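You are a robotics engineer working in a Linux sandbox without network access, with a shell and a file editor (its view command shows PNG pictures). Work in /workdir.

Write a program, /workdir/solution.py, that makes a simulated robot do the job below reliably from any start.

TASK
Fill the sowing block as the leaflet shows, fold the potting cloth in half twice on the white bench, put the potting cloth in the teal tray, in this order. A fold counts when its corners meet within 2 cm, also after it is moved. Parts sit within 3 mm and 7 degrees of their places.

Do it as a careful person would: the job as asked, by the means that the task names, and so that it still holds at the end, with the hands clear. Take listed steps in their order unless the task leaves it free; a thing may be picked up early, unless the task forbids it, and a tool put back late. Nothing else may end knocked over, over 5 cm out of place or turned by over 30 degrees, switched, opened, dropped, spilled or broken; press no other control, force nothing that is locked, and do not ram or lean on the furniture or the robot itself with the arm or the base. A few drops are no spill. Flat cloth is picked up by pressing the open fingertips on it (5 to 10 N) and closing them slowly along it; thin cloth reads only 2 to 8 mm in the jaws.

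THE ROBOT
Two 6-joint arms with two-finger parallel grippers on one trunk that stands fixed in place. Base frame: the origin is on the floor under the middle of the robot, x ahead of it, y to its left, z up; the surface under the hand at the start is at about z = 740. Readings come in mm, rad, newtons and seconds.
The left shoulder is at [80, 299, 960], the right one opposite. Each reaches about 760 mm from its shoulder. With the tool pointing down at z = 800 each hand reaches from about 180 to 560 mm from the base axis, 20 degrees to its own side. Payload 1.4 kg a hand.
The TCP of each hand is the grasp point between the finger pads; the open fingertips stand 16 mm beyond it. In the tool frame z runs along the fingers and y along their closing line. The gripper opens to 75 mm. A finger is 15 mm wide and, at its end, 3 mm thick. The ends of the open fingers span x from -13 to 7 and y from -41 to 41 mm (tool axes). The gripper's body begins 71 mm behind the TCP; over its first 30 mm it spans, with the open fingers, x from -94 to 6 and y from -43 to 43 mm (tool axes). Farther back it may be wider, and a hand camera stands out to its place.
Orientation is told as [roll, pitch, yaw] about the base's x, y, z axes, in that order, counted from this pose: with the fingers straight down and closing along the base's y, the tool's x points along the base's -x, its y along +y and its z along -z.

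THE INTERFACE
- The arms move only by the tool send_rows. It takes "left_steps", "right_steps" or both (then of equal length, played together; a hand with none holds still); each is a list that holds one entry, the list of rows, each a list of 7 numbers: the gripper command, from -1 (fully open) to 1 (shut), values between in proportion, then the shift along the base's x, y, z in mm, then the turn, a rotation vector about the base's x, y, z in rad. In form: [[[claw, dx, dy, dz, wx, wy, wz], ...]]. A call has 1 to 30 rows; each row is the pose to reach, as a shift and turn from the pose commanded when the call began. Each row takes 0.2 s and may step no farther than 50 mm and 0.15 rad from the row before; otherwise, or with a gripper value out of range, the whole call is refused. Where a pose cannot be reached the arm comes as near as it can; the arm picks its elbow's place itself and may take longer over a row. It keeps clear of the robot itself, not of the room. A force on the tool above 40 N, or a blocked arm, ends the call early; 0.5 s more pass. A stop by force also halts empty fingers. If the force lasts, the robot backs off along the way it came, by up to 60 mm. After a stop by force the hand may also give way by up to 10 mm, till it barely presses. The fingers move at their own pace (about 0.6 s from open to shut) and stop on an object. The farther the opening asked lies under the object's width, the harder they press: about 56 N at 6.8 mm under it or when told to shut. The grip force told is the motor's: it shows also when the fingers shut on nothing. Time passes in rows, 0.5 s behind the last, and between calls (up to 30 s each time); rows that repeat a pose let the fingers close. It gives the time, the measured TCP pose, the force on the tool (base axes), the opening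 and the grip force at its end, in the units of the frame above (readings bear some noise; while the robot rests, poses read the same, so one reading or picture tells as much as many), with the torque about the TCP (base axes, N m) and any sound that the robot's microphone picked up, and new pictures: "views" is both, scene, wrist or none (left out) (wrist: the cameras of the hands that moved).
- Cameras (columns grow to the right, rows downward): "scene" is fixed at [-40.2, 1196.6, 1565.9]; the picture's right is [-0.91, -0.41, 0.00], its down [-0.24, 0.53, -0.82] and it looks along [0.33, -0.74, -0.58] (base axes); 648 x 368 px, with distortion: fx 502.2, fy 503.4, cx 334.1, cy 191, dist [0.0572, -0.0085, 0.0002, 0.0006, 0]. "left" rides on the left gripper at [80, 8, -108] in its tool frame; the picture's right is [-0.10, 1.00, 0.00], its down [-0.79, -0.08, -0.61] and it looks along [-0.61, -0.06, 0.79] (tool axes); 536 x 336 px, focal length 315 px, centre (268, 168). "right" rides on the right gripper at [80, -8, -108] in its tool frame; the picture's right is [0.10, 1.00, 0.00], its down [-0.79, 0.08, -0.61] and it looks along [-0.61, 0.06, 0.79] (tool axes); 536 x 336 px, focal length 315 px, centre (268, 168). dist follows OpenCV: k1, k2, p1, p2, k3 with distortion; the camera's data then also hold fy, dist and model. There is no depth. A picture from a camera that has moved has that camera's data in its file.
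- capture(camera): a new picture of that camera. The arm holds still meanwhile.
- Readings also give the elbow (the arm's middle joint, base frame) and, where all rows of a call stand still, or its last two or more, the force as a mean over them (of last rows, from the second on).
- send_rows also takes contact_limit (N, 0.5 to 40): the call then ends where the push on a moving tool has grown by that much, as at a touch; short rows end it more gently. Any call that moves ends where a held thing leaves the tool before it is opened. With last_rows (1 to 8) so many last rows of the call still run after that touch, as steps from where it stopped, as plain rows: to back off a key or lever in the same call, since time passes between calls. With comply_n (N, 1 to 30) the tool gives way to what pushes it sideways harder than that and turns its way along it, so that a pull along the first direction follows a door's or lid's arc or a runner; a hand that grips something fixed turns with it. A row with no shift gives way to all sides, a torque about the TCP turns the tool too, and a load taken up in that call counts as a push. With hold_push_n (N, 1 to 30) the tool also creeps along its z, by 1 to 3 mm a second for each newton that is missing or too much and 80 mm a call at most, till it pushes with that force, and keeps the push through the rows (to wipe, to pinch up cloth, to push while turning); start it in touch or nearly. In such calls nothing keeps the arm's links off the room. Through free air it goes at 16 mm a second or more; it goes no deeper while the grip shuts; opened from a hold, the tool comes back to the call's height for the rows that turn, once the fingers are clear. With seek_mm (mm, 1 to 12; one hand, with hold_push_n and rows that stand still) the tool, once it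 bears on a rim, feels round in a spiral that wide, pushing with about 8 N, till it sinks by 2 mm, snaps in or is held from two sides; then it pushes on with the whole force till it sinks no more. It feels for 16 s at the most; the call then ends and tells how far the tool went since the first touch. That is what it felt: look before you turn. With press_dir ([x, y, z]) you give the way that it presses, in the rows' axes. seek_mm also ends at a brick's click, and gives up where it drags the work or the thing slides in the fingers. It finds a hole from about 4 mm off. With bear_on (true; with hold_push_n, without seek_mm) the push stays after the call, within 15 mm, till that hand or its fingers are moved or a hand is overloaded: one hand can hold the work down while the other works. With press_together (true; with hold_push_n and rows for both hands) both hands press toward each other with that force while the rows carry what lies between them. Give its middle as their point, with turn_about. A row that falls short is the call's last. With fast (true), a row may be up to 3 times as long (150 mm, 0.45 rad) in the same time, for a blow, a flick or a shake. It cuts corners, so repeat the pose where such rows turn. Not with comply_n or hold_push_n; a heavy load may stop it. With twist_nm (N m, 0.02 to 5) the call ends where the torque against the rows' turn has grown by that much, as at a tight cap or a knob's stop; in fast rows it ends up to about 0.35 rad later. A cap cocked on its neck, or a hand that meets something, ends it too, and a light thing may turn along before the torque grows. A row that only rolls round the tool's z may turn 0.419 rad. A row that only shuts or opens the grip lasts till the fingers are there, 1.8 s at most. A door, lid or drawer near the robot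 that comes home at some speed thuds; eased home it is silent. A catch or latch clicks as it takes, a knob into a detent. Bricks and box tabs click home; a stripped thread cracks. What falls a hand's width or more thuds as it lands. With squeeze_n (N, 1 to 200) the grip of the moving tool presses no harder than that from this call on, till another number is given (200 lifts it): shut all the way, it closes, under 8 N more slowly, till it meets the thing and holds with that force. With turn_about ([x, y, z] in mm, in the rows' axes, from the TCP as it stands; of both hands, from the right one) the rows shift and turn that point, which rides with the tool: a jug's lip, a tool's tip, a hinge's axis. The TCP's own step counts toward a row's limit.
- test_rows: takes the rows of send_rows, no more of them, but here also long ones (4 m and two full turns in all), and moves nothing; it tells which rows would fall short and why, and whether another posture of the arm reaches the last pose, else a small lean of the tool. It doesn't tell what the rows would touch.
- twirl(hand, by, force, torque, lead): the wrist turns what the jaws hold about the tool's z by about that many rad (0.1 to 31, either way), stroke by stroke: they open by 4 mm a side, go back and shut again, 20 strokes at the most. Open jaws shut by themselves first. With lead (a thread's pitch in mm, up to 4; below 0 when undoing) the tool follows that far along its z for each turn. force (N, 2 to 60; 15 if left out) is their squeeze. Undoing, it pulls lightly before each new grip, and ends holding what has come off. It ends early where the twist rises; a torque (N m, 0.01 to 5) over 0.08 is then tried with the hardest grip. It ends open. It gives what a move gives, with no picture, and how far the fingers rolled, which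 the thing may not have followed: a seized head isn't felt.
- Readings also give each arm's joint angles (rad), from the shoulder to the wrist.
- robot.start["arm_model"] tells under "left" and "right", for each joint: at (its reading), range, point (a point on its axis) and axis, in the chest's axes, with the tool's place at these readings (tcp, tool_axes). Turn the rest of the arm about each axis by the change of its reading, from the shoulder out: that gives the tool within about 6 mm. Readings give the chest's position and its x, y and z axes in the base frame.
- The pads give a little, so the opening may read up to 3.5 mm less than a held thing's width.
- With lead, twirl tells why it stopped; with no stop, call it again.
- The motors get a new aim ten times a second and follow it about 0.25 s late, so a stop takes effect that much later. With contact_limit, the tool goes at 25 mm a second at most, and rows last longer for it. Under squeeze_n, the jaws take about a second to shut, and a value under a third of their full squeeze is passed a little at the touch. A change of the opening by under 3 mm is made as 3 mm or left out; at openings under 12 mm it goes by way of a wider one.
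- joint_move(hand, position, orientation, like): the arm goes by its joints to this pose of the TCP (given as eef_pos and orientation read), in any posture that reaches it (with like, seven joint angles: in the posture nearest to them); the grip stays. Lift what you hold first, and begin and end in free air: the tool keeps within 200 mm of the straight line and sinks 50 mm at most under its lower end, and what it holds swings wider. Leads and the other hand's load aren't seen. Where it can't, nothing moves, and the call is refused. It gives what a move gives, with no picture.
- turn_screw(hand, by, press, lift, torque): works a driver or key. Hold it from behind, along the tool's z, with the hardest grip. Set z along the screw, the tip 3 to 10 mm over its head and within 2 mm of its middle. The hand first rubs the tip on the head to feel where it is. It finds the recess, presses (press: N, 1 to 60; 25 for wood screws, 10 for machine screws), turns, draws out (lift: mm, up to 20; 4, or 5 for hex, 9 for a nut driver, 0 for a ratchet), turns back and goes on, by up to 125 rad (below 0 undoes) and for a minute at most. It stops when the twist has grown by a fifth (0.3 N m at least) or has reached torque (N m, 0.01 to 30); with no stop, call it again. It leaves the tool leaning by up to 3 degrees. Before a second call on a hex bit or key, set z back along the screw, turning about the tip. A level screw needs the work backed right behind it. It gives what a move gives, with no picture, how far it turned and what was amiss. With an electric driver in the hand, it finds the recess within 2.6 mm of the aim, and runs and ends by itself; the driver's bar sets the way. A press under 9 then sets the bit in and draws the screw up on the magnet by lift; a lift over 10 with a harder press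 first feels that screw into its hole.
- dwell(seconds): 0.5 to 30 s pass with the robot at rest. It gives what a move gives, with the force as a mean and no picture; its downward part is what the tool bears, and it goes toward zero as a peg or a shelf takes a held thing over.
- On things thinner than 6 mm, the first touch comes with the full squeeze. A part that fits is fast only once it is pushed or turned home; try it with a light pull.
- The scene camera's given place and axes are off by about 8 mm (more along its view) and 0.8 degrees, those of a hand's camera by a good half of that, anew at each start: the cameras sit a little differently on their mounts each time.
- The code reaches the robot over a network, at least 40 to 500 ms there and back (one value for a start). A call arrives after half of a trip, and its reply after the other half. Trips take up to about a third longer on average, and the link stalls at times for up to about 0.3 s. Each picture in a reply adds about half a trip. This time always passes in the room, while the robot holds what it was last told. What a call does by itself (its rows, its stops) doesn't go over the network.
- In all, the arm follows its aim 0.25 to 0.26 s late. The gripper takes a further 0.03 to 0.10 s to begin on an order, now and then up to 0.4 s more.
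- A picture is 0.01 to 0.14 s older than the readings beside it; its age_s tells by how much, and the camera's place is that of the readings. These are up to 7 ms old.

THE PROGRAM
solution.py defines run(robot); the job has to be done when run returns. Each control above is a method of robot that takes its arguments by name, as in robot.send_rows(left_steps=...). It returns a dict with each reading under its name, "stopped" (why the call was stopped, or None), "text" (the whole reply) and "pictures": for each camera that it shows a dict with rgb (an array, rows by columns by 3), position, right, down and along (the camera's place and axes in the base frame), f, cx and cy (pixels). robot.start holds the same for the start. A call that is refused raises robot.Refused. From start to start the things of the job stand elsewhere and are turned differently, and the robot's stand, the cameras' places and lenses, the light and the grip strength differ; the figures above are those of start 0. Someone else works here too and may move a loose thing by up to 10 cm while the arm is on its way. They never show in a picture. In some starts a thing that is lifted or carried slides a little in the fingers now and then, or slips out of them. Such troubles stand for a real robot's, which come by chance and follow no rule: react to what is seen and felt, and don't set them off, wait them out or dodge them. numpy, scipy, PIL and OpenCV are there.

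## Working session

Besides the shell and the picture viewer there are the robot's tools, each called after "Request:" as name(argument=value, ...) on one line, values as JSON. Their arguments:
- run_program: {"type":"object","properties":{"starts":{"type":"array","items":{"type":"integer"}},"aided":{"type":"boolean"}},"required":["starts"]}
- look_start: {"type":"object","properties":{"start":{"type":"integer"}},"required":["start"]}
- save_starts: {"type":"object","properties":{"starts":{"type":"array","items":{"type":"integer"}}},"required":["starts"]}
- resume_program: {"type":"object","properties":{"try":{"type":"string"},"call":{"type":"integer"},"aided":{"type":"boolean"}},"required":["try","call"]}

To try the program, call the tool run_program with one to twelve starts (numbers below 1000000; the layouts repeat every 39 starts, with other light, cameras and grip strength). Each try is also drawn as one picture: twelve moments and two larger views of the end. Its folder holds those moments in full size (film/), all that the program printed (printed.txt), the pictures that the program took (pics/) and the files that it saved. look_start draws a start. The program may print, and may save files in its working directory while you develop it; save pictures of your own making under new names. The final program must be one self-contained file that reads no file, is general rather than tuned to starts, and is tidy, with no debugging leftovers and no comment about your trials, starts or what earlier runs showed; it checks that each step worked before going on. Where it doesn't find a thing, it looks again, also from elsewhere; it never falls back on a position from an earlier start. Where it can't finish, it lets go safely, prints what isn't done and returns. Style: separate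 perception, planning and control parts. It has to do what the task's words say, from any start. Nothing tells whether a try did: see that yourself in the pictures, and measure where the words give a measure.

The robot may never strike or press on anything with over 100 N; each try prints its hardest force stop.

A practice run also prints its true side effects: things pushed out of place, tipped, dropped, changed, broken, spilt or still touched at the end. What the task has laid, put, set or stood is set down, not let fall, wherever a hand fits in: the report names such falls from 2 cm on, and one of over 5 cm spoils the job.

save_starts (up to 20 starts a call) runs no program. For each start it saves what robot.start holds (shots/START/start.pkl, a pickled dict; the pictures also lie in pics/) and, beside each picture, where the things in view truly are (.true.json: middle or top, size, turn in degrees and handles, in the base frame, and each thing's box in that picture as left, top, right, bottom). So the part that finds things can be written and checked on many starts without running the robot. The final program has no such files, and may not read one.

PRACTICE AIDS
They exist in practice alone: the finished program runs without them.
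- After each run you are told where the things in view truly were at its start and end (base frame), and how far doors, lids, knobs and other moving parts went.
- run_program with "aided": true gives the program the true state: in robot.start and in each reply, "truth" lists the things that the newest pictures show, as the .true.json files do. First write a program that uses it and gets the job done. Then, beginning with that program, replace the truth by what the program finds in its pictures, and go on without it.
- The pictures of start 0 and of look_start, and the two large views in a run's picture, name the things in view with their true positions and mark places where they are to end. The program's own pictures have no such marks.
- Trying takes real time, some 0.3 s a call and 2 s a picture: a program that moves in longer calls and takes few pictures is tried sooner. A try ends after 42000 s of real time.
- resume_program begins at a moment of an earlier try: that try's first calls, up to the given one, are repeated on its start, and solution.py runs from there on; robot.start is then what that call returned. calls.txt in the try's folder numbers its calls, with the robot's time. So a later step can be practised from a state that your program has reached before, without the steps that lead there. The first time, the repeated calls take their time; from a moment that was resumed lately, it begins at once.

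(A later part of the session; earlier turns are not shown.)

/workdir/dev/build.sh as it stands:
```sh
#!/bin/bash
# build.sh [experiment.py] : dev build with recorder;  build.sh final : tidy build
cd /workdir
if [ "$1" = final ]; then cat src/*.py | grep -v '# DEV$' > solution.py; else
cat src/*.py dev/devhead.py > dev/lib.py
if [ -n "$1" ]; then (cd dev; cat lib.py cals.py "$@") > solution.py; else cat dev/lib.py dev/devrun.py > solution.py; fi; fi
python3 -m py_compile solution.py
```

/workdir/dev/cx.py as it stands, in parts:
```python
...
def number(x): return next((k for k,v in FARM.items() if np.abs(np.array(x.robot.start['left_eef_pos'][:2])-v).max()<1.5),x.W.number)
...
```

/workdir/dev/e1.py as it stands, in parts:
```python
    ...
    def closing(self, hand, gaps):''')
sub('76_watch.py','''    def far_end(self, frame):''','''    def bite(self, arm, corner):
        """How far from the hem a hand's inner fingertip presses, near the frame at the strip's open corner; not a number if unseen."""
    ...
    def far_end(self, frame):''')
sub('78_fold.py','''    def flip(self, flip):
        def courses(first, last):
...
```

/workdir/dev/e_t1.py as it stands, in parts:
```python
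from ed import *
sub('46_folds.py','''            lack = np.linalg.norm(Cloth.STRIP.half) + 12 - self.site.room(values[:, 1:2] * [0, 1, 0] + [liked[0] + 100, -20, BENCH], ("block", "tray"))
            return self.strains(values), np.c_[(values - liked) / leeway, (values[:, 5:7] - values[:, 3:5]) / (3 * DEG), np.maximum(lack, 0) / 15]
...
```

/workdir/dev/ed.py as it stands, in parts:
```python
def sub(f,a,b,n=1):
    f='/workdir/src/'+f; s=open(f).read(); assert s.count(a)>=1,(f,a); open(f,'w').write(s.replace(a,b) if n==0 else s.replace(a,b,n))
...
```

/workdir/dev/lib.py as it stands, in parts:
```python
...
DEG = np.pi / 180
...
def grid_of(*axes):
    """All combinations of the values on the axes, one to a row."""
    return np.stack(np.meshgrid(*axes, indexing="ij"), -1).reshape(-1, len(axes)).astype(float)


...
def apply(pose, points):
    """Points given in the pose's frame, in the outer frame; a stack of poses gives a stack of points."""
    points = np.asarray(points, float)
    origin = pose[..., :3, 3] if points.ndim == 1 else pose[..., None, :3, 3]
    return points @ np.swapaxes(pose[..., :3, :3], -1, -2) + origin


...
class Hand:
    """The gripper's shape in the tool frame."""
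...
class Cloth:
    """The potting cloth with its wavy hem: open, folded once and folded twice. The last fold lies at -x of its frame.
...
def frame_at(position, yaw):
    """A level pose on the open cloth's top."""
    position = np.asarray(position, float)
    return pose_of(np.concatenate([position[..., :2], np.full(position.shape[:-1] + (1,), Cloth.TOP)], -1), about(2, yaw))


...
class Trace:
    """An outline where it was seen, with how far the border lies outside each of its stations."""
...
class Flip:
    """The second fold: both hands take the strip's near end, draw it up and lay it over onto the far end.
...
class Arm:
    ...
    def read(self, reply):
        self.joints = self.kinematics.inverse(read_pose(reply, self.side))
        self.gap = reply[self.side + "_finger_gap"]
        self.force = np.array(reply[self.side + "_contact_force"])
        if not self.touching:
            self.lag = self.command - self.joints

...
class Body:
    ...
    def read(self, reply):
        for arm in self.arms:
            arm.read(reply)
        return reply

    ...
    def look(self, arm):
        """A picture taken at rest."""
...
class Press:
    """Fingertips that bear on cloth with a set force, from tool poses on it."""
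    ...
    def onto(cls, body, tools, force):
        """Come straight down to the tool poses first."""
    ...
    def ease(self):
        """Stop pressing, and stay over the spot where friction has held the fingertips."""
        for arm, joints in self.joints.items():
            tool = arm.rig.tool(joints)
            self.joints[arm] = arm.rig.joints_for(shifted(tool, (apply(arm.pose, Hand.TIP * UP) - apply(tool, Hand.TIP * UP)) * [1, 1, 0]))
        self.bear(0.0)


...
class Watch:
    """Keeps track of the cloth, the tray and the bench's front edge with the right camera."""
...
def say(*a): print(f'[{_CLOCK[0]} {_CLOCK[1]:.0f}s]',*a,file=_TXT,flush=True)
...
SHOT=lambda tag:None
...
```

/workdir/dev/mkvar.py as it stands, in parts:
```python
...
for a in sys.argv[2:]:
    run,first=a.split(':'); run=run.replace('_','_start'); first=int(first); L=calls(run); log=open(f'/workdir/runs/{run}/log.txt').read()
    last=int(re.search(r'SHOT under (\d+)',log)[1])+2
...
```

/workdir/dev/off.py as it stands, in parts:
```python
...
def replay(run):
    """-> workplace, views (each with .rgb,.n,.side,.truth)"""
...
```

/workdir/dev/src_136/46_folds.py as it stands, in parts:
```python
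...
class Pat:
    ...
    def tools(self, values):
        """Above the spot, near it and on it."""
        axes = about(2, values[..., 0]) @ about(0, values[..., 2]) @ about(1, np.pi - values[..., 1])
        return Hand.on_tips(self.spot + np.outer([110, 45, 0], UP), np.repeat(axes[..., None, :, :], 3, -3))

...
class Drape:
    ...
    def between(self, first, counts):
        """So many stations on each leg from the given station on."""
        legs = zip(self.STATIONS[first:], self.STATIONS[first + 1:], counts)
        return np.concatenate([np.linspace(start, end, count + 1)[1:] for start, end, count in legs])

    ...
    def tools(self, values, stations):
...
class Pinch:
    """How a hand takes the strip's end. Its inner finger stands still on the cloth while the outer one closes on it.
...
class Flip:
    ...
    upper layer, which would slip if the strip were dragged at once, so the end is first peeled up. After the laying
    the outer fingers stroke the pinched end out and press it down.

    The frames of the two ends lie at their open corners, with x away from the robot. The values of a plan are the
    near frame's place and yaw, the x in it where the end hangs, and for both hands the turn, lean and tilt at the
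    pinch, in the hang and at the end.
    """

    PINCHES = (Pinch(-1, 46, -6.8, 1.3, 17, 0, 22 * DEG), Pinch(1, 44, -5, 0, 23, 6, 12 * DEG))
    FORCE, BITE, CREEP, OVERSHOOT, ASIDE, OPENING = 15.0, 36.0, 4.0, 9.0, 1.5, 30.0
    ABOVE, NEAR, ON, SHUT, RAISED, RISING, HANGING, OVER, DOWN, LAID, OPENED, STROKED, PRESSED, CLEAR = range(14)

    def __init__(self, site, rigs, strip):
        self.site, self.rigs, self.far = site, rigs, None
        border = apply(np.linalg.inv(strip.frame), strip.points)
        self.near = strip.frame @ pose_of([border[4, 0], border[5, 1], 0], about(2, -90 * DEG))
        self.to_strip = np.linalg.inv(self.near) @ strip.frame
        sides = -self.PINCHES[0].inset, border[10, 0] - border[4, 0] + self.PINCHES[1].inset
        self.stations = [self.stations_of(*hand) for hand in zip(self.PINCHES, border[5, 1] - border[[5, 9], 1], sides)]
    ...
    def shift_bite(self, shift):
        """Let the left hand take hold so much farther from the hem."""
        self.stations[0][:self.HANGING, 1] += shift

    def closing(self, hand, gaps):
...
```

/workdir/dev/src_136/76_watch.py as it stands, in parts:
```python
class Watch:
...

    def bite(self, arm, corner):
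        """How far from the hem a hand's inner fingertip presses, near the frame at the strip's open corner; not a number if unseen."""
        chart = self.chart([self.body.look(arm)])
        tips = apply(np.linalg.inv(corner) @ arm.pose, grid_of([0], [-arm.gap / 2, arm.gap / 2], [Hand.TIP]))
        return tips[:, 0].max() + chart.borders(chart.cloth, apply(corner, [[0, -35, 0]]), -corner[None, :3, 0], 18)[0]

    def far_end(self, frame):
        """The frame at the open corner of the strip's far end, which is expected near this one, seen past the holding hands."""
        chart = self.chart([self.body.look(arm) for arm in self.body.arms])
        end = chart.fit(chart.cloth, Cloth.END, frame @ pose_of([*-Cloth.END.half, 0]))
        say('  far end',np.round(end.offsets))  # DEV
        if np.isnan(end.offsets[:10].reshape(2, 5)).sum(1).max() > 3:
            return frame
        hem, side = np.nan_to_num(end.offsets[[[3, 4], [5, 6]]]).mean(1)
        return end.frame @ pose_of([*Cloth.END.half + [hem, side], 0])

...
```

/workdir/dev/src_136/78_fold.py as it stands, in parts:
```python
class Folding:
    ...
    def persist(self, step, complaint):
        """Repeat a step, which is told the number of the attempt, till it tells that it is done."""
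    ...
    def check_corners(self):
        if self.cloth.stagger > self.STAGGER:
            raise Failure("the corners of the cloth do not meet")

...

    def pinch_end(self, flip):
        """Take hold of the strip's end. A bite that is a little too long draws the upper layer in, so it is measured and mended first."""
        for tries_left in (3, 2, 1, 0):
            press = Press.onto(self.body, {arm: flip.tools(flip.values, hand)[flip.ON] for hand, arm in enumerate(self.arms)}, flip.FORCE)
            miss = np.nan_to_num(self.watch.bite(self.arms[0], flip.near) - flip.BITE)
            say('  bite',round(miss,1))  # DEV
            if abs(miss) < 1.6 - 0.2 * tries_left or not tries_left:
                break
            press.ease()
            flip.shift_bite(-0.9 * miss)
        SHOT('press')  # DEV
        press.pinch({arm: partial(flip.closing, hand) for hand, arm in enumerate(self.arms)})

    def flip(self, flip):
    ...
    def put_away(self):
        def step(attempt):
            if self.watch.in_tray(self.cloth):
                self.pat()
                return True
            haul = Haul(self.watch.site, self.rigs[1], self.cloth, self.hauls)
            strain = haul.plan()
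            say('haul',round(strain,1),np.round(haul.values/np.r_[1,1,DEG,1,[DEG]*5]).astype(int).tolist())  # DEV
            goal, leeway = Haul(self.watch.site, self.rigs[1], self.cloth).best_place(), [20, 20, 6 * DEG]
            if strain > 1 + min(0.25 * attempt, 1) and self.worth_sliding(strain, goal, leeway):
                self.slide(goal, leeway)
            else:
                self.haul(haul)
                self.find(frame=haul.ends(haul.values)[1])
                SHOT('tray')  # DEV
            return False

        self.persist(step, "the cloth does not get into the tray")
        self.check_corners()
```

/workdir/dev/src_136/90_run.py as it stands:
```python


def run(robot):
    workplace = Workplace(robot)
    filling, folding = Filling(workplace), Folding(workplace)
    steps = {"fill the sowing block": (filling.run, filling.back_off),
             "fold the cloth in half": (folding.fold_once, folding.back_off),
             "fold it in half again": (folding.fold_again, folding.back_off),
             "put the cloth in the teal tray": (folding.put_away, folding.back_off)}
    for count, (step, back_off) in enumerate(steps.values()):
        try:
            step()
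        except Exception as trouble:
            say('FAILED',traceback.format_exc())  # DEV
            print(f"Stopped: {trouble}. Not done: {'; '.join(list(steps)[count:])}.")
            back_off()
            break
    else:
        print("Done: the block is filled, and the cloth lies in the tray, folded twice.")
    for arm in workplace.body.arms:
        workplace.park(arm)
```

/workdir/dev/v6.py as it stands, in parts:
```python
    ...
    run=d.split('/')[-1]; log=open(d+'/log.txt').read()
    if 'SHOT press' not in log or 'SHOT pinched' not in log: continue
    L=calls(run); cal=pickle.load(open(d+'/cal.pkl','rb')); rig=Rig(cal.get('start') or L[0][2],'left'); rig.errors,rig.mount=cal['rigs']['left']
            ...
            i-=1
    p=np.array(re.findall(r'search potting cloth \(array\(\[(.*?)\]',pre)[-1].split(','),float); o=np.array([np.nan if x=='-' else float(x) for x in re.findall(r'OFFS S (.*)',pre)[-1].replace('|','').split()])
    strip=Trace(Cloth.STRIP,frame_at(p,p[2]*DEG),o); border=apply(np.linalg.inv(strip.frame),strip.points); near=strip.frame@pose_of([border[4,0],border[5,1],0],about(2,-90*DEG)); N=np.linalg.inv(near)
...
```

```bash
cd /workdir/dev && cat > e_t2.py <<'EOF'
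from ed import *
between('76_watch.py','    def bite(self, arm, corner):','    def far_end(','''    def bite(self, arm, corner):
        """How far from the hem and the side a hand's inner fingertip presses, near the frame at the strip's open corner.

        What is not seen is not a number.
        """
        chart, outward = self.chart([self.body.look(arm)]), np.array([[-1, 0, 0], [0, 1, 0]])
        tips = apply(np.linalg.inv(corner) @ arm.pose, grid_of([0], [-arm.gap / 2, arm.gap / 2], [Hand.TIP]))
        borders = chart.borders(chart.cloth, apply(corner, [[0, -35, 0], [12, 0, 0]]), outward @ corner[:3, :3].T, 18)
        return borders - outward @ tips[tips[:, 0].argmax()]

''')
between('78_fold.py','    def pinch_end(self, flip):',"        SHOT('press')",'''    def pinch_end(self, flip):
        """Take hold of the strip's end. A bite that is a little off raises the upper layer, so it is measured and mended first."""
        for tries_left in reversed(range(10)):
            press = Press.onto(self.body, {arm: flip.tools(flip.values, hand)[flip.ON] for hand, arm in enumerate(self.arms)}, flip.FORCE)
            miss = np.nan_to_num(self.watch.bite(self.arms[0], flip.near) - flip.BITE)
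            say('  bite',*miss.round(1))  # DEV
            if (np.abs(miss) < flip.BITE_LEEWAY * (1 - 0.04 * tries_left)).all() or not tries_left:
                break
            press.ease()
            flip.shift_bite(-0.7 * miss)
''')
sub('46_folds.py','''    FORCE, BITE, CREEP, OVERSHOOT, ASIDE, OPENING = 15.0, 36.0, 4.0, 9.0, 1.5, 30.0
''','''    BITE, BITE_LEEWAY = np.array([36.0, 18.0]), np.array([1.7, 3.6])
    FORCE, CREEP, OVERSHOOT, ASIDE, OPENING = 15.0, 4.0, 9.0, 1.5, 30.0
''')
sub('46_folds.py','Pinch(-1, 46, -6.8, 1.3, 17, 0, 22 * DEG)','Pinch(-1, 46, -6.8, 1.3, 16, 0, 22 * DEG)')
sub('46_folds.py','''        """Let the left hand take hold so much farther from the hem."""
        self.stations[0][:self.HANGING, 1] += shift
''','''        """Let the left hand take hold so much farther from the hem and the side."""
        self.stations[0][:self.HANGING, 1:3] += shift * [1, -1]
''')
sub('78_fold.py','''        self.persist(step, "the cloth does not get into the tray")
        self.check_corners()
''','''        self.persist(step, "the cloth does not get into the tray")
''')
sub('90_run.py','''(folding.put_away, folding.back_off)}''','''(folding.put_away, folding.back_off),
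             "leave it folded there": (folding.check_corners, folding.back_off)}''')
EOF
PYTHONPATH=. python3 e_t2.py && echo "" > devrun.py && ./build.sh && rm -rf ../__pycache__ && cat dry.sh && grep -n "bite" fake.py; time ./dry.sh 3 9 2>&1 | tail -5; cat u17.py | head -30
```

```text
#!/bin/bash
cd /workdir/dev; echo "$@" | tr ' ' '\n' | xargs -P 2 -I{} sh -c 'K=drape,flip,haul,slide,pat OMP_NUM_THREADS=1 OPENBLAS_NUM_THREADS=1 python3 fake.py {} > /tmp/fk_{}.txt 2>&1'
python3 - "$@" <<'P'
import re,sys
for i in sys.argv[1:]:
    t=open(f'/tmp/fk_{i}.txt').read()
    for w,k in (('drape','D'),('flip','F')): t=re.sub(w+r' ([\d.]+) \[([^,]*),([^,]*),([^,]*),[^\]]*\]',k+r'\1(\2\3\4)',t)
    t=re.sub(r'haul (\d\d+\.\d|[3-9]\.\d) \[[^\]]*\] \|','',t); t=re.sub(r'flip inf False \||CLOSE [\d ]* (10|9) \|','',t)
    t=re.sub(r'slide (\d) ([\d.]+) \[[^\]]*\] \[[^\]]*\]',r's\1:\2',t)
    print(re.sub(r' +',' ',t.strip().replace(',',''))[-300:])
P
3 [ 581. -505. -109.] D0.6(309 -49 1) |s1:0.1 |F0.4(340 47 -14) |s1:0.1 |haul 2.0 [604 -249 59 8 13 24 33 37 14] |s1:0.1 |haul 1.0 [648 -243 70 3 2 22 29 39 17] |225
9 [ 490. -358. -101.] D0.1(307 -15 1) |s1:1.0 |F0.4(333 55 -14) |s1:0.1 |haul 1.6 [504 -99 68 5 9 15 9 38 21] |s1:0.1 |haul 0.8 [537 -89 77 1 1 7 6 39 21] |214
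"""u17.py RUNS: fold state, number of hauls, end state"""
import re,sys,glob,numpy as np
def rel(line):
    D=np.array([p.split(',') for p in line.split('|')[1].split()],float); return D
for r in sys.argv[1:]:
  for d in sorted(glob.glob(f'/workdir/runs/{r}_start*')):
    try: log=open(d+'/log.txt').read()
    except: continue
    f=re.findall(r'RESULT P fold (\d+) at[^\n]*',log); F=re.findall(r'RESULT P fold[^\n]*',log)
    if not F: continue
    D=rel(F[0]); n=len(re.findall('SHOT-? beak',log)); top=re.findall(r'SHOT fold[^\n]*top (\d+)',log)[-1]
    P=re.findall(r'RESULT P (?:slid|fold)[^\n]*',log.split('SHOT beak')[0]); S=rel(P[-1])
    T=re.findall(r'RESULT P tray[^\n]*',log); e=re.findall(r'SHOT patted \d+ (\S+ \S+ \S+ \S+)',log)
    s=lambda D:' '.join('%3d,%3d'%tuple(D[i]-D[1]) for i in (0,3,2))
    m=''
    if e:
        C=np.array([c.split(',') for c in e[0].split()],float); m='%d'%max(np.linalg.norm(a-b) for a in C for b in C)
    print(d[14:].replace('start',''),'top',top,'c1x %d'%D[1,0],s(D),'|',s(S),'| n',n,'|',s(rel(T[-1])) if T else '','|',m)
real	0m33.302s
user	0m58.106s
sys	0m4.691s
```

```bash
cd /workdir/dev && cat > v9.py <<'EOF'
from off import *; import re,types
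run='131_start406'; W,V=replay(run); v=[x for x in V if x.side=='left' and x.n<=609][-1]
log=open(f'/workdir/runs/{run}/log.txt').read(); pre=log[:log.index('SHOT press')]
p=np.array(re.findall(r'search potting cloth \(array\(\[(.*?)\]',pre)[-1].split(','),float); o=np.array([np.nan if x=='-' else float(x) for x in re.findall(r'OFFS S (.*)',pre)[-1].replace('|','').split()])
f=Flip(None,None,Trace(Cloth.STRIP,frame_at(p,p[2]*DEG),o)); w=Watch(W); W.body.look=lambda a:v; W.left.joints=v.joints; W.left.gap=v.gap
print(w.bite(W.left,f.near)); print(f.stations[0][2]); f.shift_bite(np.array([1.,2.])); print(f.stations[0][2])
EOF
python3 v9.py && ./build.sh y1.py
```

```text
[37.58 20.92]
[  0.   39.2 -16.    2.   46.    0.    1. ]
[  0.   40.2 -18.    2.   46.    0.    1. ]
```

Request:
run_program(starts=[1023,406,414,415,416,417,418,419,421,422,423,424], aided=true)

```text
start 1023: the program ran to its end; ended at 1026 s after 618 calls; force stops 0; side effects: none; picture: runs/139_start1023/film.png
truly, at the start (base frame, mm): sowing block middle [547.0, 344.0, 754.0], turned -95.0 degrees; red seed tube middle [270.0, 399.0, 769.0], turned 59.0 degrees; yellow seed tube middle [400.0, 237.0, 769.0], turned -167.0 degrees; blue seed tube middle [370.0, 554.0, 769.0], turned 72.0 degrees; green seed tube middle [442.0, 418.0, 769.0], turned 109.0 degrees; purple seed tube middle [268.0, 345.0, 769.0], turned 173.0 degrees; soil tamper middle [294.0, 558.0, 775.0], turned 22.0 degrees; dust blower middle [334.0, 437.0, 782.0], turned -42.0 degrees; leaf brush middle [276.0, 454.0, 781.0], turned 166.0 degrees; dropper bottle middle [314.0, 255.0, 780.0], turned -116.0 degrees; seedling dibber middle [226.0, 280.0, 784.0], turned 82.0 degrees; potting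 cloth middle [415.0, 16.0, 741.0], its own corners [[238.0, 183.0, 742.0], [241.0, -141.0, 741.0], [584.0, -144.0, 741.0], [581.0, 180.0, 741.0]], 100% lying open; white bench top [498.0, 50.0, 740.0], turned -90.0 degrees; teal tray top [490.0, -358.0, 744.0], turned -101.0 degrees; sowing leaflet middle [732.0, 350.0, 873.0], turned -90.0 degrees
truly, at the end (base frame, mm): sowing block middle [547.0, 344.0, 754.0], turned -95.0 degrees; red seed tube middle [586.0, 444.0, 779.0], turned 8.0 degrees; yellow seed tube middle [581.0, 394.0, 779.0], turned -117.0 degrees; blue seed tube middle [577.0, 342.0, 779.0], turned 38.0 degrees; green seed tube middle [573.0, 291.0, 779.0], turned 91.0 degrees; soil tamper middle [526.0, 449.0, 785.0], turned 2.0 degrees; dust blower middle [522.0, 398.0, 792.0], turned -48.0 degrees; leaf brush middle [518.0, 347.0, 791.0], turned -144.0 degrees; potting cloth middle [484.0, -361.0, 749.0], its own corners [[411.0, -276.0, 759.0], [417.0, -279.0, 745.0], [415.0, -275.0, 747.0], [416.0, -272.0, 756.0]], 27% lying open; white bench top [498.0, 50.0, 740.0], turned -90.0 degrees; teal tray top [490.0, -358.0, 744.0], turned -101.0 degrees; teal tray middle [490.0, -358.0, 752.0], turned -101.0 degrees
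Done: the block is filled, and the cloth lies in the tray, folded twice.

start 406: the program ran to its end; ended at 1288 s after 745 calls; force stops 0; side effects: none; picture: runs/139_start406/film.png
truly, at the start (base frame, mm): sowing block middle [499.0, 247.0, 754.0], turned -96.0 degrees; red seed tube middle [197.0, 170.0, 769.0], turned -68.0 degrees; yellow seed tube middle [308.0, 392.0, 769.0], turned 50.0 degrees; blue seed tube middle [356.0, 390.0, 769.0], turned -172.0 degrees; green seed tube middle [210.0, 452.0, 769.0], turned -107.0 degrees; soil tamper middle [307.0, 143.0, 775.0], turned 129.0 degrees; dust blower middle [359.0, 301.0, 782.0], turned -43.0 degrees; leaf brush middle [221.0, 356.0, 781.0], turned 102.0 degrees; dropper bottle middle [277.0, 293.0, 780.0], turned -9.0 degrees; seedling dibber middle [312.0, 219.0, 784.0], turned -116.0 degrees; potting cloth middle [379.0, -95.0, 741.0], its own corners [[187.0, 54.0, 742.0], [221.0, -268.0, 741.0], [562.0, -238.0, 741.0], [528.0, 84.0, 741.0]], 100% lying open; white bench top [498.0, -50.0, 740.0], turned -90.0 degrees; teal tray top [497.0, -458.0, 744.0], turned -101.0 degrees
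truly, at the end (base frame, mm): sowing block middle [499.0, 247.0, 754.0], turned -96.0 degrees; green seed tube middle [523.0, 192.0, 779.0], turned 175.0 degrees; purple seed tube middle [518.0, 142.0, 779.0], turned -159.0 degrees; leaf brush middle [470.0, 250.0, 791.0], turned -44.0 degrees; dropper bottle middle [463.0, 199.0, 790.0], turned -110.0 degrees; seedling dibber middle [458.0, 150.0, 794.0], turned -108.0 degrees; potting cloth middle [501.0, -459.0, 748.0], its own corners [[424.0, -383.0, 750.0], [451.0, -366.0, 745.0], [440.0, -363.0, 746.0], [438.0, -360.0, 748.0]], 28% lying open; teal tray top [497.0, -458.0, 744.0], turned -101.0 degrees; teal tray middle [497.0, -458.0, 752.0], turned -101.0 degrees
Done: the block is filled, and the cloth lies in the tray, folded twice.

start 414: the program ran to its end; ended at 1087 s after 619 calls; force stops 0; side effects: none; picture: runs/139_start414/film.png
truly, at the start (base frame, mm): sowing block middle [531.0, 337.0, 754.0], turned 89.0 degrees; red seed tube middle [292.0, 436.0, 769.0], turned -5.0 degrees; yellow seed tube middle [302.0, 247.0, 769.0], turned 6.0 degrees; blue seed tube middle [244.0, 325.0, 769.0], turned 100.0 degrees; green seed tube middle [263.0, 201.0, 769.0], turned 68.0 degrees; purple seed tube middle [203.0, 183.0, 769.0], turned 146.0 degrees; soil tamper middle [293.0, 506.0, 775.0], turned 29.0 degrees; dust blower middle [425.0, 269.0, 782.0], turned 150.0 degrees; leaf brush middle [318.0, 153.0, 781.0], turned -35.0 degrees; dropper bottle middle [373.0, 473.0, 780.0], turned -4.0 degrees; seedling dibber middle [408.0, 413.0, 784.0], turned 153.0 degrees; potting cloth middle [425.0, -42.0, 741.0], its own corners [[247.0, 124.0, 742.0], [252.0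, -200.0, 741.0], [595.0, -201.0, 741.0], [590.0, 123.0, 741.0]], 100% lying open; white bench top [498.0, 0.0, 740.0], turned -90.0 degrees; sowing leaflet middle [726.0, 252.0, 873.0], turned -91.0 degrees; teal tray middle [399.0, -340.0, 752.0], turned -90.0 degrees
truly, at the end (base frame, mm): sowing block middle [531.0, 337.0, 754.0], turned 89.0 degrees; red seed tube middle [499.0, 235.0, 779.0], turned -75.0 degrees; yellow seed tube middle [501.0, 287.0, 779.0], turned -42.0 degrees; blue seed tube middle [501.0, 339.0, 779.0], turned 158.0 degrees; green seed tube middle [503.0, 389.0, 779.0], turned -165.0 degrees; purple seed tube middle [504.0, 440.0, 779.0], turned 73.0 degrees; soil tamper middle [559.0, 234.0, 785.0], turned -39.0 degrees; dust blower middle [560.0, 285.0, 792.0], turned 152.0 degrees; leaf brush middle [561.0, 336.0, 791.0], turned 68.0 degrees; dropper bottle middle [563.0, 387.0, 790.0], turned -83.0 degrees; seedling dibber middle [562.0, 438.0, 794.0], turned 150.0 degrees; potting cloth middle [392.0, -339.0, 749.0], its own corners [[297.0, -278.0, 758.0], [302.0, -283.0, 745.0], [299.0, -279.0, 747.0], [312.0, -268.0, 757.0]], 27% lying open; white bench top [498.0, 0.0, 740.0], turned -90.0 degrees; teal tray top [399.0, -340.0, 744.0], turned -90.0 degrees; teal tray middle [399.0, -340.0, 752.0], turned -90.0 degrees
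Done: the block is filled, and the cloth lies in the tray, folded twice.

start 415: the program ran to its end; ended at 1244 s after 695 calls; force stops 0; side effects: none; picture: runs/139_start415/film.png
truly, at the start (base frame, mm): sowing block middle [549.0, 258.0, 754.0], turned -95.0 degrees; red seed tube middle [414.0, 220.0, 769.0], turned 160.0 degrees; yellow seed tube middle [340.0, 160.0, 769.0], turned -169.0 degrees; blue seed tube middle [234.0, 140.0, 769.0], turned -175.0 degrees; green seed tube middle [315.0, 351.0, 769.0], turned -44.0 degrees; purple seed tube middle [436.0, 353.0, 769.0], turned 176.0 degrees; soil tamper middle [378.0, 347.0, 775.0], turned -42.0 degrees; dust blower middle [493.0, 487.0, 782.0], turned -101.0 degrees; leaf brush middle [234.0, 203.0, 781.0], turned -132.0 degrees; dropper bottle middle [348.0, 209.0, 780.0], turned 173.0 degrees; seedling dibber middle [294.0, 126.0, 784.0], turned -138.0 degrees; potting cloth middle [478.0, -99.0, 741.0], its own corners [[302.0, 69.0, 742.0], [303.0, -255.0, 741.0], [646.0, -260.0, 741.0], [644.0, 64.0, 741.0]], 100% lying open; white bench top [548.0, -50.0, 740.0], turned -90.0 degrees
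truly, at the end (base frame, mm): sowing block middle [549.0, 258.0, 754.0], turned -95.0 degrees; red seed tube middle [589.0, 357.0, 779.0], turned -151.0 degrees; yellow seed tube middle [584.0, 306.0, 779.0], turned -82.0 degrees; blue seed tube middle [580.0, 255.0, 779.0], turned -86.0 degrees; green seed tube middle [574.0, 205.0, 779.0], turned -126.0 degrees; purple seed tube middle [571.0, 154.0, 779.0], turned 152.0 degrees; leaf brush middle [520.0, 261.0, 791.0], turned -147.0 degrees; dropper bottle middle [515.0, 209.0, 790.0], turned 100.0 degrees; seedling dibber middle [512.0, 158.0, 794.0], turned -109.0 degrees; potting cloth middle [506.0, -411.0, 749.0], its own corners [[408.0, -350.0, 759.0], [415.0, -356.0, 745.0], [413.0, -352.0, 747.0], [417.0, -346.0, 757.0]], 27% lying open; white bench top [548.0, -50.0, 740.0], turned -90.0 degrees; teal tray top [503.0, -412.0, 744.0], turned -76.0 degrees; teal tray middle [503.0, -412.0, 752.0], turned -76.0 degrees
Done: the block is filled, and the cloth lies in the tray, folded twice.

start 416: the program ran to its end; ended at 1225 s after 672 calls; force stops 0; side effects: none; picture: runs/139_start416/film.png
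truly, at the start (base frame, mm): sowing block middle [670.0, 392.0, 754.0], turned -77.0 degrees; red seed tube middle [422.0, 353.0, 769.0], turned 99.0 degrees; yellow seed tube middle [535.0, 335.0, 769.0], turned -48.0 degrees; blue seed tube middle [477.0, 586.0, 769.0], turned 129.0 degrees; green seed tube middle [358.0, 495.0, 769.0], turned -179.0 degrees; purple seed tube middle [336.0, 143.0, 769.0], turned -19.0 degrees; soil tamper middle [442.0, 436.0, 775.0], turned -124.0 degrees; dust blower middle [525.0, 467.0, 782.0], turned -64.0 degrees; leaf brush middle [401.0, 277.0, 781.0], turned 61.0 degrees; dropper bottle middle [413.0, 550.0, 780.0], turned 178.0 degrees; seedling dibber middle [473.0, 296.0, 784.0], turned -129.0 degrees; potting cloth middle [560.0, 10.0, 741.0], its own corners [[373.0, 165.0, 742.0], [396.0, -158.0, 741.0], [739.0, -139.0, 741.0], [715.0, 184.0, 741.0]], 100% lying open; white bench top [648.0, 50.0, 740.0], turned -90.0 degrees; teal tray top [475.0, -295.0, 744.0], turned -91.0 degrees; teal tray middle [475.0, -295.0, 752.0], turned -91.0 degrees
truly, at the end (base frame, mm): sowing block middle [670.0, 392.0, 754.0], turned -77.0 degrees; red seed tube middle [677.0, 498.0, 779.0], turned 99.0 degrees; yellow seed tube middle [689.0, 448.0, 779.0], turned -10.0 degrees; blue seed tube middle [699.0, 399.0, 779.0], turned 123.0 degrees; green seed tube middle [710.0, 349.0, 779.0], turned 153.0 degrees; purple seed tube middle [723.0, 299.0, 779.0], turned 30.0 degrees; soil tamper middle [618.0, 485.0, 785.0], turned -125.0 degrees; dust blower middle [630.0, 436.0, 792.0], turned -70.0 degrees; leaf brush middle [640.0, 385.0, 791.0], turned 83.0 degrees; dropper bottle middle [653.0, 335.0, 790.0], turned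 146.0 degrees; seedling dibber middle [663.0, 286.0, 794.0], turned -140.0 degrees; potting cloth middle [471.0, -293.0, 749.0], its own corners [[387.0, -217.0, 758.0], [394.0, -220.0, 745.0], [394.0, -215.0, 747.0], [396.0, -212.0, 757.0]], 27% lying open; white bench top [648.0, 50.0, 740.0], turned -90.0 degrees; teal tray top [475.0, -295.0, 744.0], turned -91.0 degrees; teal tray middle [475.0, -295.0, 752.0], turned -91.0 degrees
Done: the block is filled, and the cloth lies in the tray, folded twice.

start 417: the program ran to its end; ended at 1237 s after 666 calls; force stops 0; side effects: none; picture: runs/139_start417/film.png
truly, at the start (base frame, mm): sowing block middle [557.0, 412.0, 754.0], turned 93.0 degrees; red seed tube middle [377.0, 284.0, 769.0], turned -89.0 degrees; yellow seed tube middle [403.0, 365.0, 769.0], turned 11.0 degrees; blue seed tube middle [375.0, 538.0, 769.0], turned -178.0 degrees; green seed tube middle [289.0, 324.0, 769.0], turned 100.0 degrees; soil tamper middle [444.0, 559.0, 775.0], turned 8.0 degrees; dust blower middle [279.0, 478.0, 782.0], turned -90.0 degrees; leaf brush middle [443.0, 290.0, 781.0], turned -110.0 degrees; dropper bottle middle [368.0, 417.0, 780.0], turned -166.0 degrees; seedling dibber middle [308.0, 231.0, 784.0], turned -82.0 degrees; potting cloth middle [402.0, 34.0, 741.0], its own corners [[220.0, 195.0, 742.0], [233.0, -128.0, 741.0], [576.0, -120.0, 741.0], [562.0, 203.0, 741.0]], 100% lying open; white bench top [548.0, 50.0, 740.0], turned -90.0 degrees; teal tray top [436.0, -298.0, 744.0], turned -105.0 degrees; teal tray middle [436.0, -298.0, 752.0], turned -105.0 degrees
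truly, at the end (base frame, mm): sowing block middle [557.0, 412.0, 754.0], turned 93.0 degrees; green seed tube middle [525.0, 462.0, 779.0], turned 134.0 degrees; purple seed tube middle [523.0, 513.0, 779.0], turned 29.0 degrees; dust blower middle [591.0, 362.0, 792.0], turned -140.0 degrees; leaf brush middle [587.0, 413.0, 791.0], turned -44.0 degrees; dropper bottle middle [584.0, 464.0, 790.0], turned -168.0 degrees; seedling dibber middle [581.0, 515.0, 794.0], turned -14.0 degrees; potting cloth middle [436.0, -295.0, 749.0], its own corners [[381.0, -200.0, 758.0], [379.0, -204.0, 745.0], [379.0, -200.0, 747.0], [387.0, -200.0, 758.0]], 27% lying open; teal tray top [436.0, -298.0, 744.0], turned -105.0 degrees; teal tray middle [436.0, -298.0, 752.0], turned -105.0 degrees
Done: the block is filled, and the cloth lies in the tray, folded twice.

start 418: the program ran to its end; ended at 1043 s after 627 calls; force stops 0; side effects: none; picture: runs/139_start418/film.png
truly, at the start (base frame, mm): sowing block middle [558.0, 395.0, 754.0], turned -99.0 degrees; red seed tube middle [422.0, 480.0, 769.0], turned -165.0 degrees; yellow seed tube middle [397.0, 392.0, 769.0], turned -137.0 degrees; blue seed tube middle [281.0, 444.0, 769.0], turned 47.0 degrees; green seed tube middle [349.0, 450.0, 769.0], turned -18.0 degrees; purple seed tube middle [248.0, 369.0, 769.0], turned 97.0 degrees; soil tamper middle [422.0, 552.0, 775.0], turned -42.0 degrees; dust blower middle [350.0, 511.0, 782.0], turned -52.0 degrees; leaf brush middle [282.0, 235.0, 781.0], turned -146.0 degrees; dropper bottle middle [413.0, 306.0, 780.0], turned -49.0 degrees; seedling dibber middle [295.0, 314.0, 784.0], turned -9.0 degrees; potting cloth middle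 [457.0, 26.0, 741.0], its own corners [[272.0, 184.0, 742.0], [291.0, -139.0, 741.0], [633.0, -126.0, 741.0], [614.0, 197.0, 741.0]], 100% lying open; white bench top [548.0, 50.0, 740.0], turned -90.0 degrees; teal tray top [482.0, -310.0, 744.0], turned -113.0 degrees; teal tray middle [482.0, -310.0, 752.0], turned -113.0 degrees
truly, at the end (base frame, mm): sowing block middle [558.0, 395.0, 754.0], turned -99.0 degrees; red seed tube middle [604.0, 491.0, 779.0], turned -152.0 degrees; yellow seed tube middle [596.0, 441.0, 779.0], turned -117.0 degrees; blue seed tube middle [588.0, 391.0, 779.0], turned -16.0 degrees; green seed tube middle [579.0, 339.0, 779.0], turned -52.0 degrees; purple seed tube middle [572.0, 290.0, 779.0], turned 26.0 degrees; soil tamper middle [544.0, 500.0, 785.0], turned -55.0 degrees; dust blower middle [536.0, 449.0, 792.0], turned -71.0 degrees; leaf brush middle [528.0, 399.0, 791.0], turned -27.0 degrees; dropper bottle middle [521.0, 350.0, 790.0], turned 16.0 degrees; seedling dibber middle [512.0, 299.0, 794.0], turned -23.0 degrees; potting cloth middle [471.0, -315.0, 749.0], its own corners [[414.0, -214.0, 758.0], [422.0, -221.0, 745.0], [421.0, -218.0, 747.0], [427.0, -215.0, 757.0]], 27% lying open; white bench top [548.0, 50.0, 740.0], turned -90.0 degrees; teal tray top [482.0, -310.0, 744.0], turned -113.0 degrees; teal tray middle [482.0, -310.0, 752.0], turned -113.0 degrees
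Done: the block is filled, and the cloth lies in the tray, folded twice.

start 419: the program ran to its end; ended at 1119 s after 609 calls; force stops 0; side effects: none; picture: runs/139_start419/film.png
truly, at the start (base frame, mm): sowing block middle [637.0, 342.0, 754.0], turned 97.0 degrees; red seed tube middle [397.0, 334.0, 769.0], turned -167.0 degrees; yellow seed tube middle [481.0, 250.0, 769.0], turned -12.0 degrees; blue seed tube middle [505.0, 405.0, 769.0], turned -85.0 degrees; green seed tube middle [359.0, 245.0, 769.0], turned 8.0 degrees; purple seed tube middle [490.0, 174.0, 769.0], turned 57.0 degrees; soil tamper middle [513.0, 461.0, 775.0], turned -177.0 degrees; dust blower middle [489.0, 547.0, 782.0], turned -145.0 degrees; leaf brush middle [295.0, 200.0, 781.0], turned -11.0 degrees; dropper bottle middle [313.0, 475.0, 780.0], turned 128.0 degrees; seedling dibber middle [335.0, 401.0, 784.0], turned -1.0 degrees; potting cloth middle [460.0, -25.0, 741.0], its own corners [[270.0, 127.0, 742.0], [299.0, -195.0, 741.0], [641.0, -171.0, 741.0], [612.0, 151.0, 741.0]], 100% lying open; white bench top [598.0, 0.0, 740.0], turned -90.0 degrees; teal tray top [571.0, -371.0, 744.0], turned -63.0 degrees
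truly, at the end (base frame, mm): sowing block middle [637.0, 342.0, 754.0], turned 97.0 degrees; red seed tube middle [621.0, 237.0, 779.0], turned -159.0 degrees; yellow seed tube middle [614.0, 288.0, 779.0], turned 4.0 degrees; blue seed tube middle [609.0, 338.0, 779.0], turned -164.0 degrees; green seed tube middle [603.0, 389.0, 779.0], turned 27.0 degrees; purple seed tube middle [596.0, 439.0, 779.0], turned 88.0 degrees; soil tamper middle [679.0, 244.0, 785.0], turned 148.0 degrees; dust blower middle [673.0, 295.0, 792.0], turned 166.0 degrees; leaf brush middle [666.0, 346.0, 791.0], turned 56.0 degrees; dropper bottle middle [661.0, 397.0, 790.0], turned 83.0 degrees; seedling dibber middle [654.0, 447.0, 794.0], turned -36.0 degrees; potting cloth middle [578.0, -371.0, 749.0], its own corners [[472.0, -327.0, 759.0], [480.0, -331.0, 745.0], [477.0, -327.0, 747.0], [479.0, -324.0, 757.0]], 27% lying open; white bench top [598.0, 0.0, 740.0], turned -90.0 degrees; teal tray top [571.0, -371.0, 744.0], turned -63.0 degrees; teal tray middle [571.0, -371.0, 752.0], turned -63.0 degrees
Done: the block is filled, and the cloth lies in the tray, folded twice.

start 421: the program ran to its end; ended at 1064 s after 650 calls; force stops 0; side effects: none; picture: runs/139_start421/film.png
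truly, at the start (base frame, mm): sowing block middle [596.0, 343.0, 754.0], turned 101.0 degrees; red seed tube middle [472.0, 524.0, 769.0], turned 47.0 degrees; yellow seed tube middle [306.0, 419.0, 769.0], turned -1.0 degrees; blue seed tube middle [308.0, 194.0, 769.0], turned -108.0 degrees; green seed tube middle [474.0, 291.0, 769.0], turned -165.0 degrees; purple seed tube middle [376.0, 411.0, 769.0], turned -29.0 degrees; soil tamper middle [438.0, 395.0, 775.0], turned 122.0 degrees; dust blower middle [404.0, 498.0, 782.0], turned 6.0 degrees; leaf brush middle [399.0, 334.0, 781.0], turned 62.0 degrees; dropper bottle middle [406.0, 238.0, 780.0], turned -133.0 degrees; seedling dibber middle [347.0, 274.0, 784.0], turned -96.0 degrees; potting cloth middle [504.0, -36.0, 741.0], its own corners [[322.0, 125.0, 742.0], [335.0, -198.0, 741.0], [677.0, -191.0, 741.0], [664.0, 132.0, 741.0]], 100% lying open; white bench top [598.0, 0.0, 740.0], turned -90.0 degrees; teal tray top [477.0, -388.0, 744.0], turned -67.0 degrees
truly, at the end (base frame, mm): sowing block middle [596.0, 343.0, 754.0], turned 101.0 degrees; soil tamper middle [645.0, 249.0, 785.0], turned 103.0 degrees; potting cloth middle [479.0, -385.0, 749.0], its own corners [[375.0, -342.0, 759.0], [382.0, -344.0, 745.0], [379.0, -340.0, 747.0], [381.0, -336.0, 752.0]], 27% lying open; white bench top [598.0, 0.0, 740.0], turned -90.0 degrees; teal tray top [477.0, -388.0, 744.0], turned -67.0 degrees; teal tray middle [477.0, -388.0, 752.0], turned -67.0 degrees
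Done: the block is filled, and the cloth lies in the tray, folded twice.

start 422: the program ran to its end; ended at 1062 s after 623 calls; force stops 0; side effects: none; picture: runs/139_start422/film.png
truly, at the start (base frame, mm): sowing block middle [576.0, 399.0, 754.0], turned -86.0 degrees; red seed tube middle [435.0, 478.0, 769.0], turned 51.0 degrees; yellow seed tube middle [441.0, 312.0, 769.0], turned -67.0 degrees; blue seed tube middle [466.0, 382.0, 769.0], turned -130.0 degrees; green seed tube middle [589.0, 213.0, 769.0], turned -178.0 degrees; purple seed tube middle [359.0, 183.0, 769.0], turned 157.0 degrees; soil tamper middle [312.0, 345.0, 775.0], turned -56.0 degrees; dust blower middle [350.0, 254.0, 782.0], turned -99.0 degrees; leaf brush middle [474.0, 194.0, 781.0], turned 16.0 degrees; dropper bottle middle [364.0, 441.0, 780.0], turned -143.0 degrees; seedling dibber middle [312.0, 403.0, 784.0], turned -117.0 degrees; potting cloth middle [510.0, -30.0, 741.0], its own corners [[328.0, 131.0, 742.0], [341.0, -192.0, 741.0], [683.0, -185.0, 741.0], [670.0, 138.0, 741.0]], 100% lying open; white bench top [598.0, 0.0, 740.0], turned -90.0 degrees; teal tray top [563.0, -353.0, 744.0], turned -95.0 degrees
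truly, at the end (base frame, mm): sowing block middle [576.0, 399.0, 754.0], turned -86.0 degrees; red seed tube middle [599.0, 504.0, 779.0], turned 96.0 degrees; yellow seed tube middle [603.0, 453.0, 779.0], turned -13.0 degrees; blue seed tube middle [607.0, 401.0, 779.0], turned -131.0 degrees; green seed tube middle [610.0, 351.0, 779.0], turned -163.0 degrees; purple seed tube middle [615.0, 299.0, 779.0], turned 178.0 degrees; soil tamper middle [538.0, 499.0, 785.0], turned -52.0 degrees; dust blower middle [543.0, 448.0, 792.0], turned -73.0 degrees; leaf brush middle [546.0, 396.0, 791.0], turned 111.0 degrees; dropper bottle middle [551.0, 346.0, 790.0], turned -92.0 degrees; seedling dibber middle [554.0, 296.0, 794.0], turned -149.0 degrees; potting cloth middle [566.0, -360.0, 749.0], its own corners [[493.0, -273.0, 756.0], [501.0, -278.0, 745.0], [501.0, -273.0, 746.0], [501.0, -268.0, 753.0]], 27% lying open; teal tray top [563.0, -353.0, 744.0], turned -95.0 degrees; teal tray middle [563.0, -353.0, 752.0], turned -95.0 degrees
Done: the block is filled, and the cloth lies in the tray, folded twice.

start 423: the program ran to its end; ended at 1074 s after 612 calls; force stops 0; side effects: none; picture: runs/139_start423/film.png
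truly, at the start (base frame, mm): sowing block middle [576.0, 253.0, 754.0], turned -86.0 degrees; red seed tube middle [324.0, 252.0, 769.0], turned -116.0 degrees; yellow seed tube middle [380.0, 285.0, 769.0], turned -172.0 degrees; blue seed tube middle [505.0, 445.0, 769.0], turned 38.0 degrees; green seed tube middle [308.0, 136.0, 769.0], turned -43.0 degrees; purple seed tube middle [375.0, 171.0, 769.0], turned -159.0 degrees; soil tamper middle [225.0, 285.0, 775.0], turned 83.0 degrees; dust blower middle [436.0, 163.0, 782.0], turned -144.0 degrees; leaf brush middle [348.0, 477.0, 781.0], turned -149.0 degrees; dropper bottle middle [447.0, 285.0, 780.0], turned 69.0 degrees; seedling dibber middle [282.0, 446.0, 784.0], turned -59.0 degrees; potting cloth middle [468.0, -97.0, 741.0], its own corners [[287.0, 65.0, 742.0], [298.0, -258.0, 741.0], [641.0, -253.0, 741.0], [630.0, 71.0, 741.0]], 100% lying open; white bench top [548.0, -50.0, 740.0], turned -90.0 degrees; teal tray top [389.0, -402.0, 744.0], turned -95.0 degrees; teal tray middle [389.0, -402.0, 752.0], turned -95.0 degrees
truly, at the end (base frame, mm): sowing block middle [576.0, 253.0, 754.0], turned -86.0 degrees; red seed tube middle [600.0, 356.0, 779.0], turned -89.0 degrees; purple seed tube middle [614.0, 152.0, 779.0], turned -151.0 degrees; dropper bottle middle [549.0, 199.0, 790.0], turned 0.0 degrees; seedling dibber middle [552.0, 149.0, 794.0], turned -180.0 degrees; potting cloth middle [387.0, -403.0, 749.0], its own corners [[306.0, -323.0, 758.0], [311.0, -328.0, 745.0], [311.0, -325.0, 747.0], [315.0, -320.0, 757.0]], 27% lying open; white bench top [548.0, -50.0, 740.0], turned -90.0 degrees; teal tray top [389.0, -402.0, 744.0], turned -95.0 degrees; teal tray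 middle [389.0, -402.0, 752.0], turned -95.0 degrees
Done: the block is filled, and the cloth lies in the tray, folded twice.

start 424: the program ran to its end; ended at 1046 s after 615 calls; force stops 0; side effects: none; picture: runs/139_start424/film.png
truly, at the start (base frame, mm): sowing block middle [552.0, 298.0, 754.0], turned -108.0 degrees; red seed tube middle [350.0, 113.0, 769.0], turned -55.0 degrees; yellow seed tube middle [346.0, 356.0, 769.0], turned 138.0 degrees; blue seed tube middle [270.0, 115.0, 769.0], turned 20.0 degrees; green seed tube middle [519.0, 120.0, 769.0], turned 120.0 degrees; purple seed tube middle [293.0, 182.0, 769.0], turned 92.0 degrees; soil tamper middle [260.0, 336.0, 775.0], turned 61.0 degrees; dust blower middle [286.0, 239.0, 782.0], turned 53.0 degrees; leaf brush middle [413.0, 127.0, 781.0], turned -17.0 degrees; dropper bottle middle [404.0, 401.0, 780.0], turned 161.0 degrees; seedling dibber middle [260.0, 394.0, 784.0], turned -57.0 degrees; potting cloth middle [470.0, -95.0, 741.0], its own corners [[288.0, 67.0, 742.0], [300.0, -257.0, 741.0], [643.0, -250.0, 741.0], [630.0, 73.0, 741.0]], 100% lying open; white bench top [548.0, -50.0, 740.0], turned -90.0 degrees; sowing leaflet middle [771.0, 245.0, 873.0], turned -90.0 degrees
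truly, at the end (base frame, mm): sowing block middle [552.0, 298.0, 754.0], turned -108.0 degrees; red seed tube middle [611.0, 386.0, 779.0], turned -33.0 degrees; yellow seed tube middle [596.0, 337.0, 779.0], turned 161.0 degrees; blue seed tube middle [582.0, 289.0, 779.0], turned 90.0 degrees; soil tamper middle [556.0, 404.0, 785.0], turned -6.0 degrees; dust blower middle [541.0, 356.0, 792.0], turned 115.0 degrees; leaf brush middle [524.0, 307.0, 791.0], turned 80.0 degrees; potting cloth middle [489.0, -439.0, 749.0], its own corners [[390.0, -386.0, 758.0], [397.0, -386.0, 745.0], [395.0, -383.0, 747.0], [397.0, -376.0, 750.0]], 27% lying open; teal tray top [488.0, -444.0, 744.0], turned -73.0 degrees; teal tray middle [488.0, -444.0, 752.0], turned -73.0 degrees
Done: the block is filled, and the cloth lies in the tray, folded twice.
```

```bash
cd /workdir/dev; python3 u17.py 138; for f in ../runs/138_start*/log.txt; do grep " bite " $f | awk '{printf "%s,%s ",$4,$5} END{printf "| "}'; done; echo; grep "TROUBLE\|SETBACK" ../runs/138_*/log.txt | cut -c13-150
```

```text
| grep: ../runs/138_start*/log.txt: No such file or directory
grep: ../runs/138_*/log.txt: No such file or directory
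```

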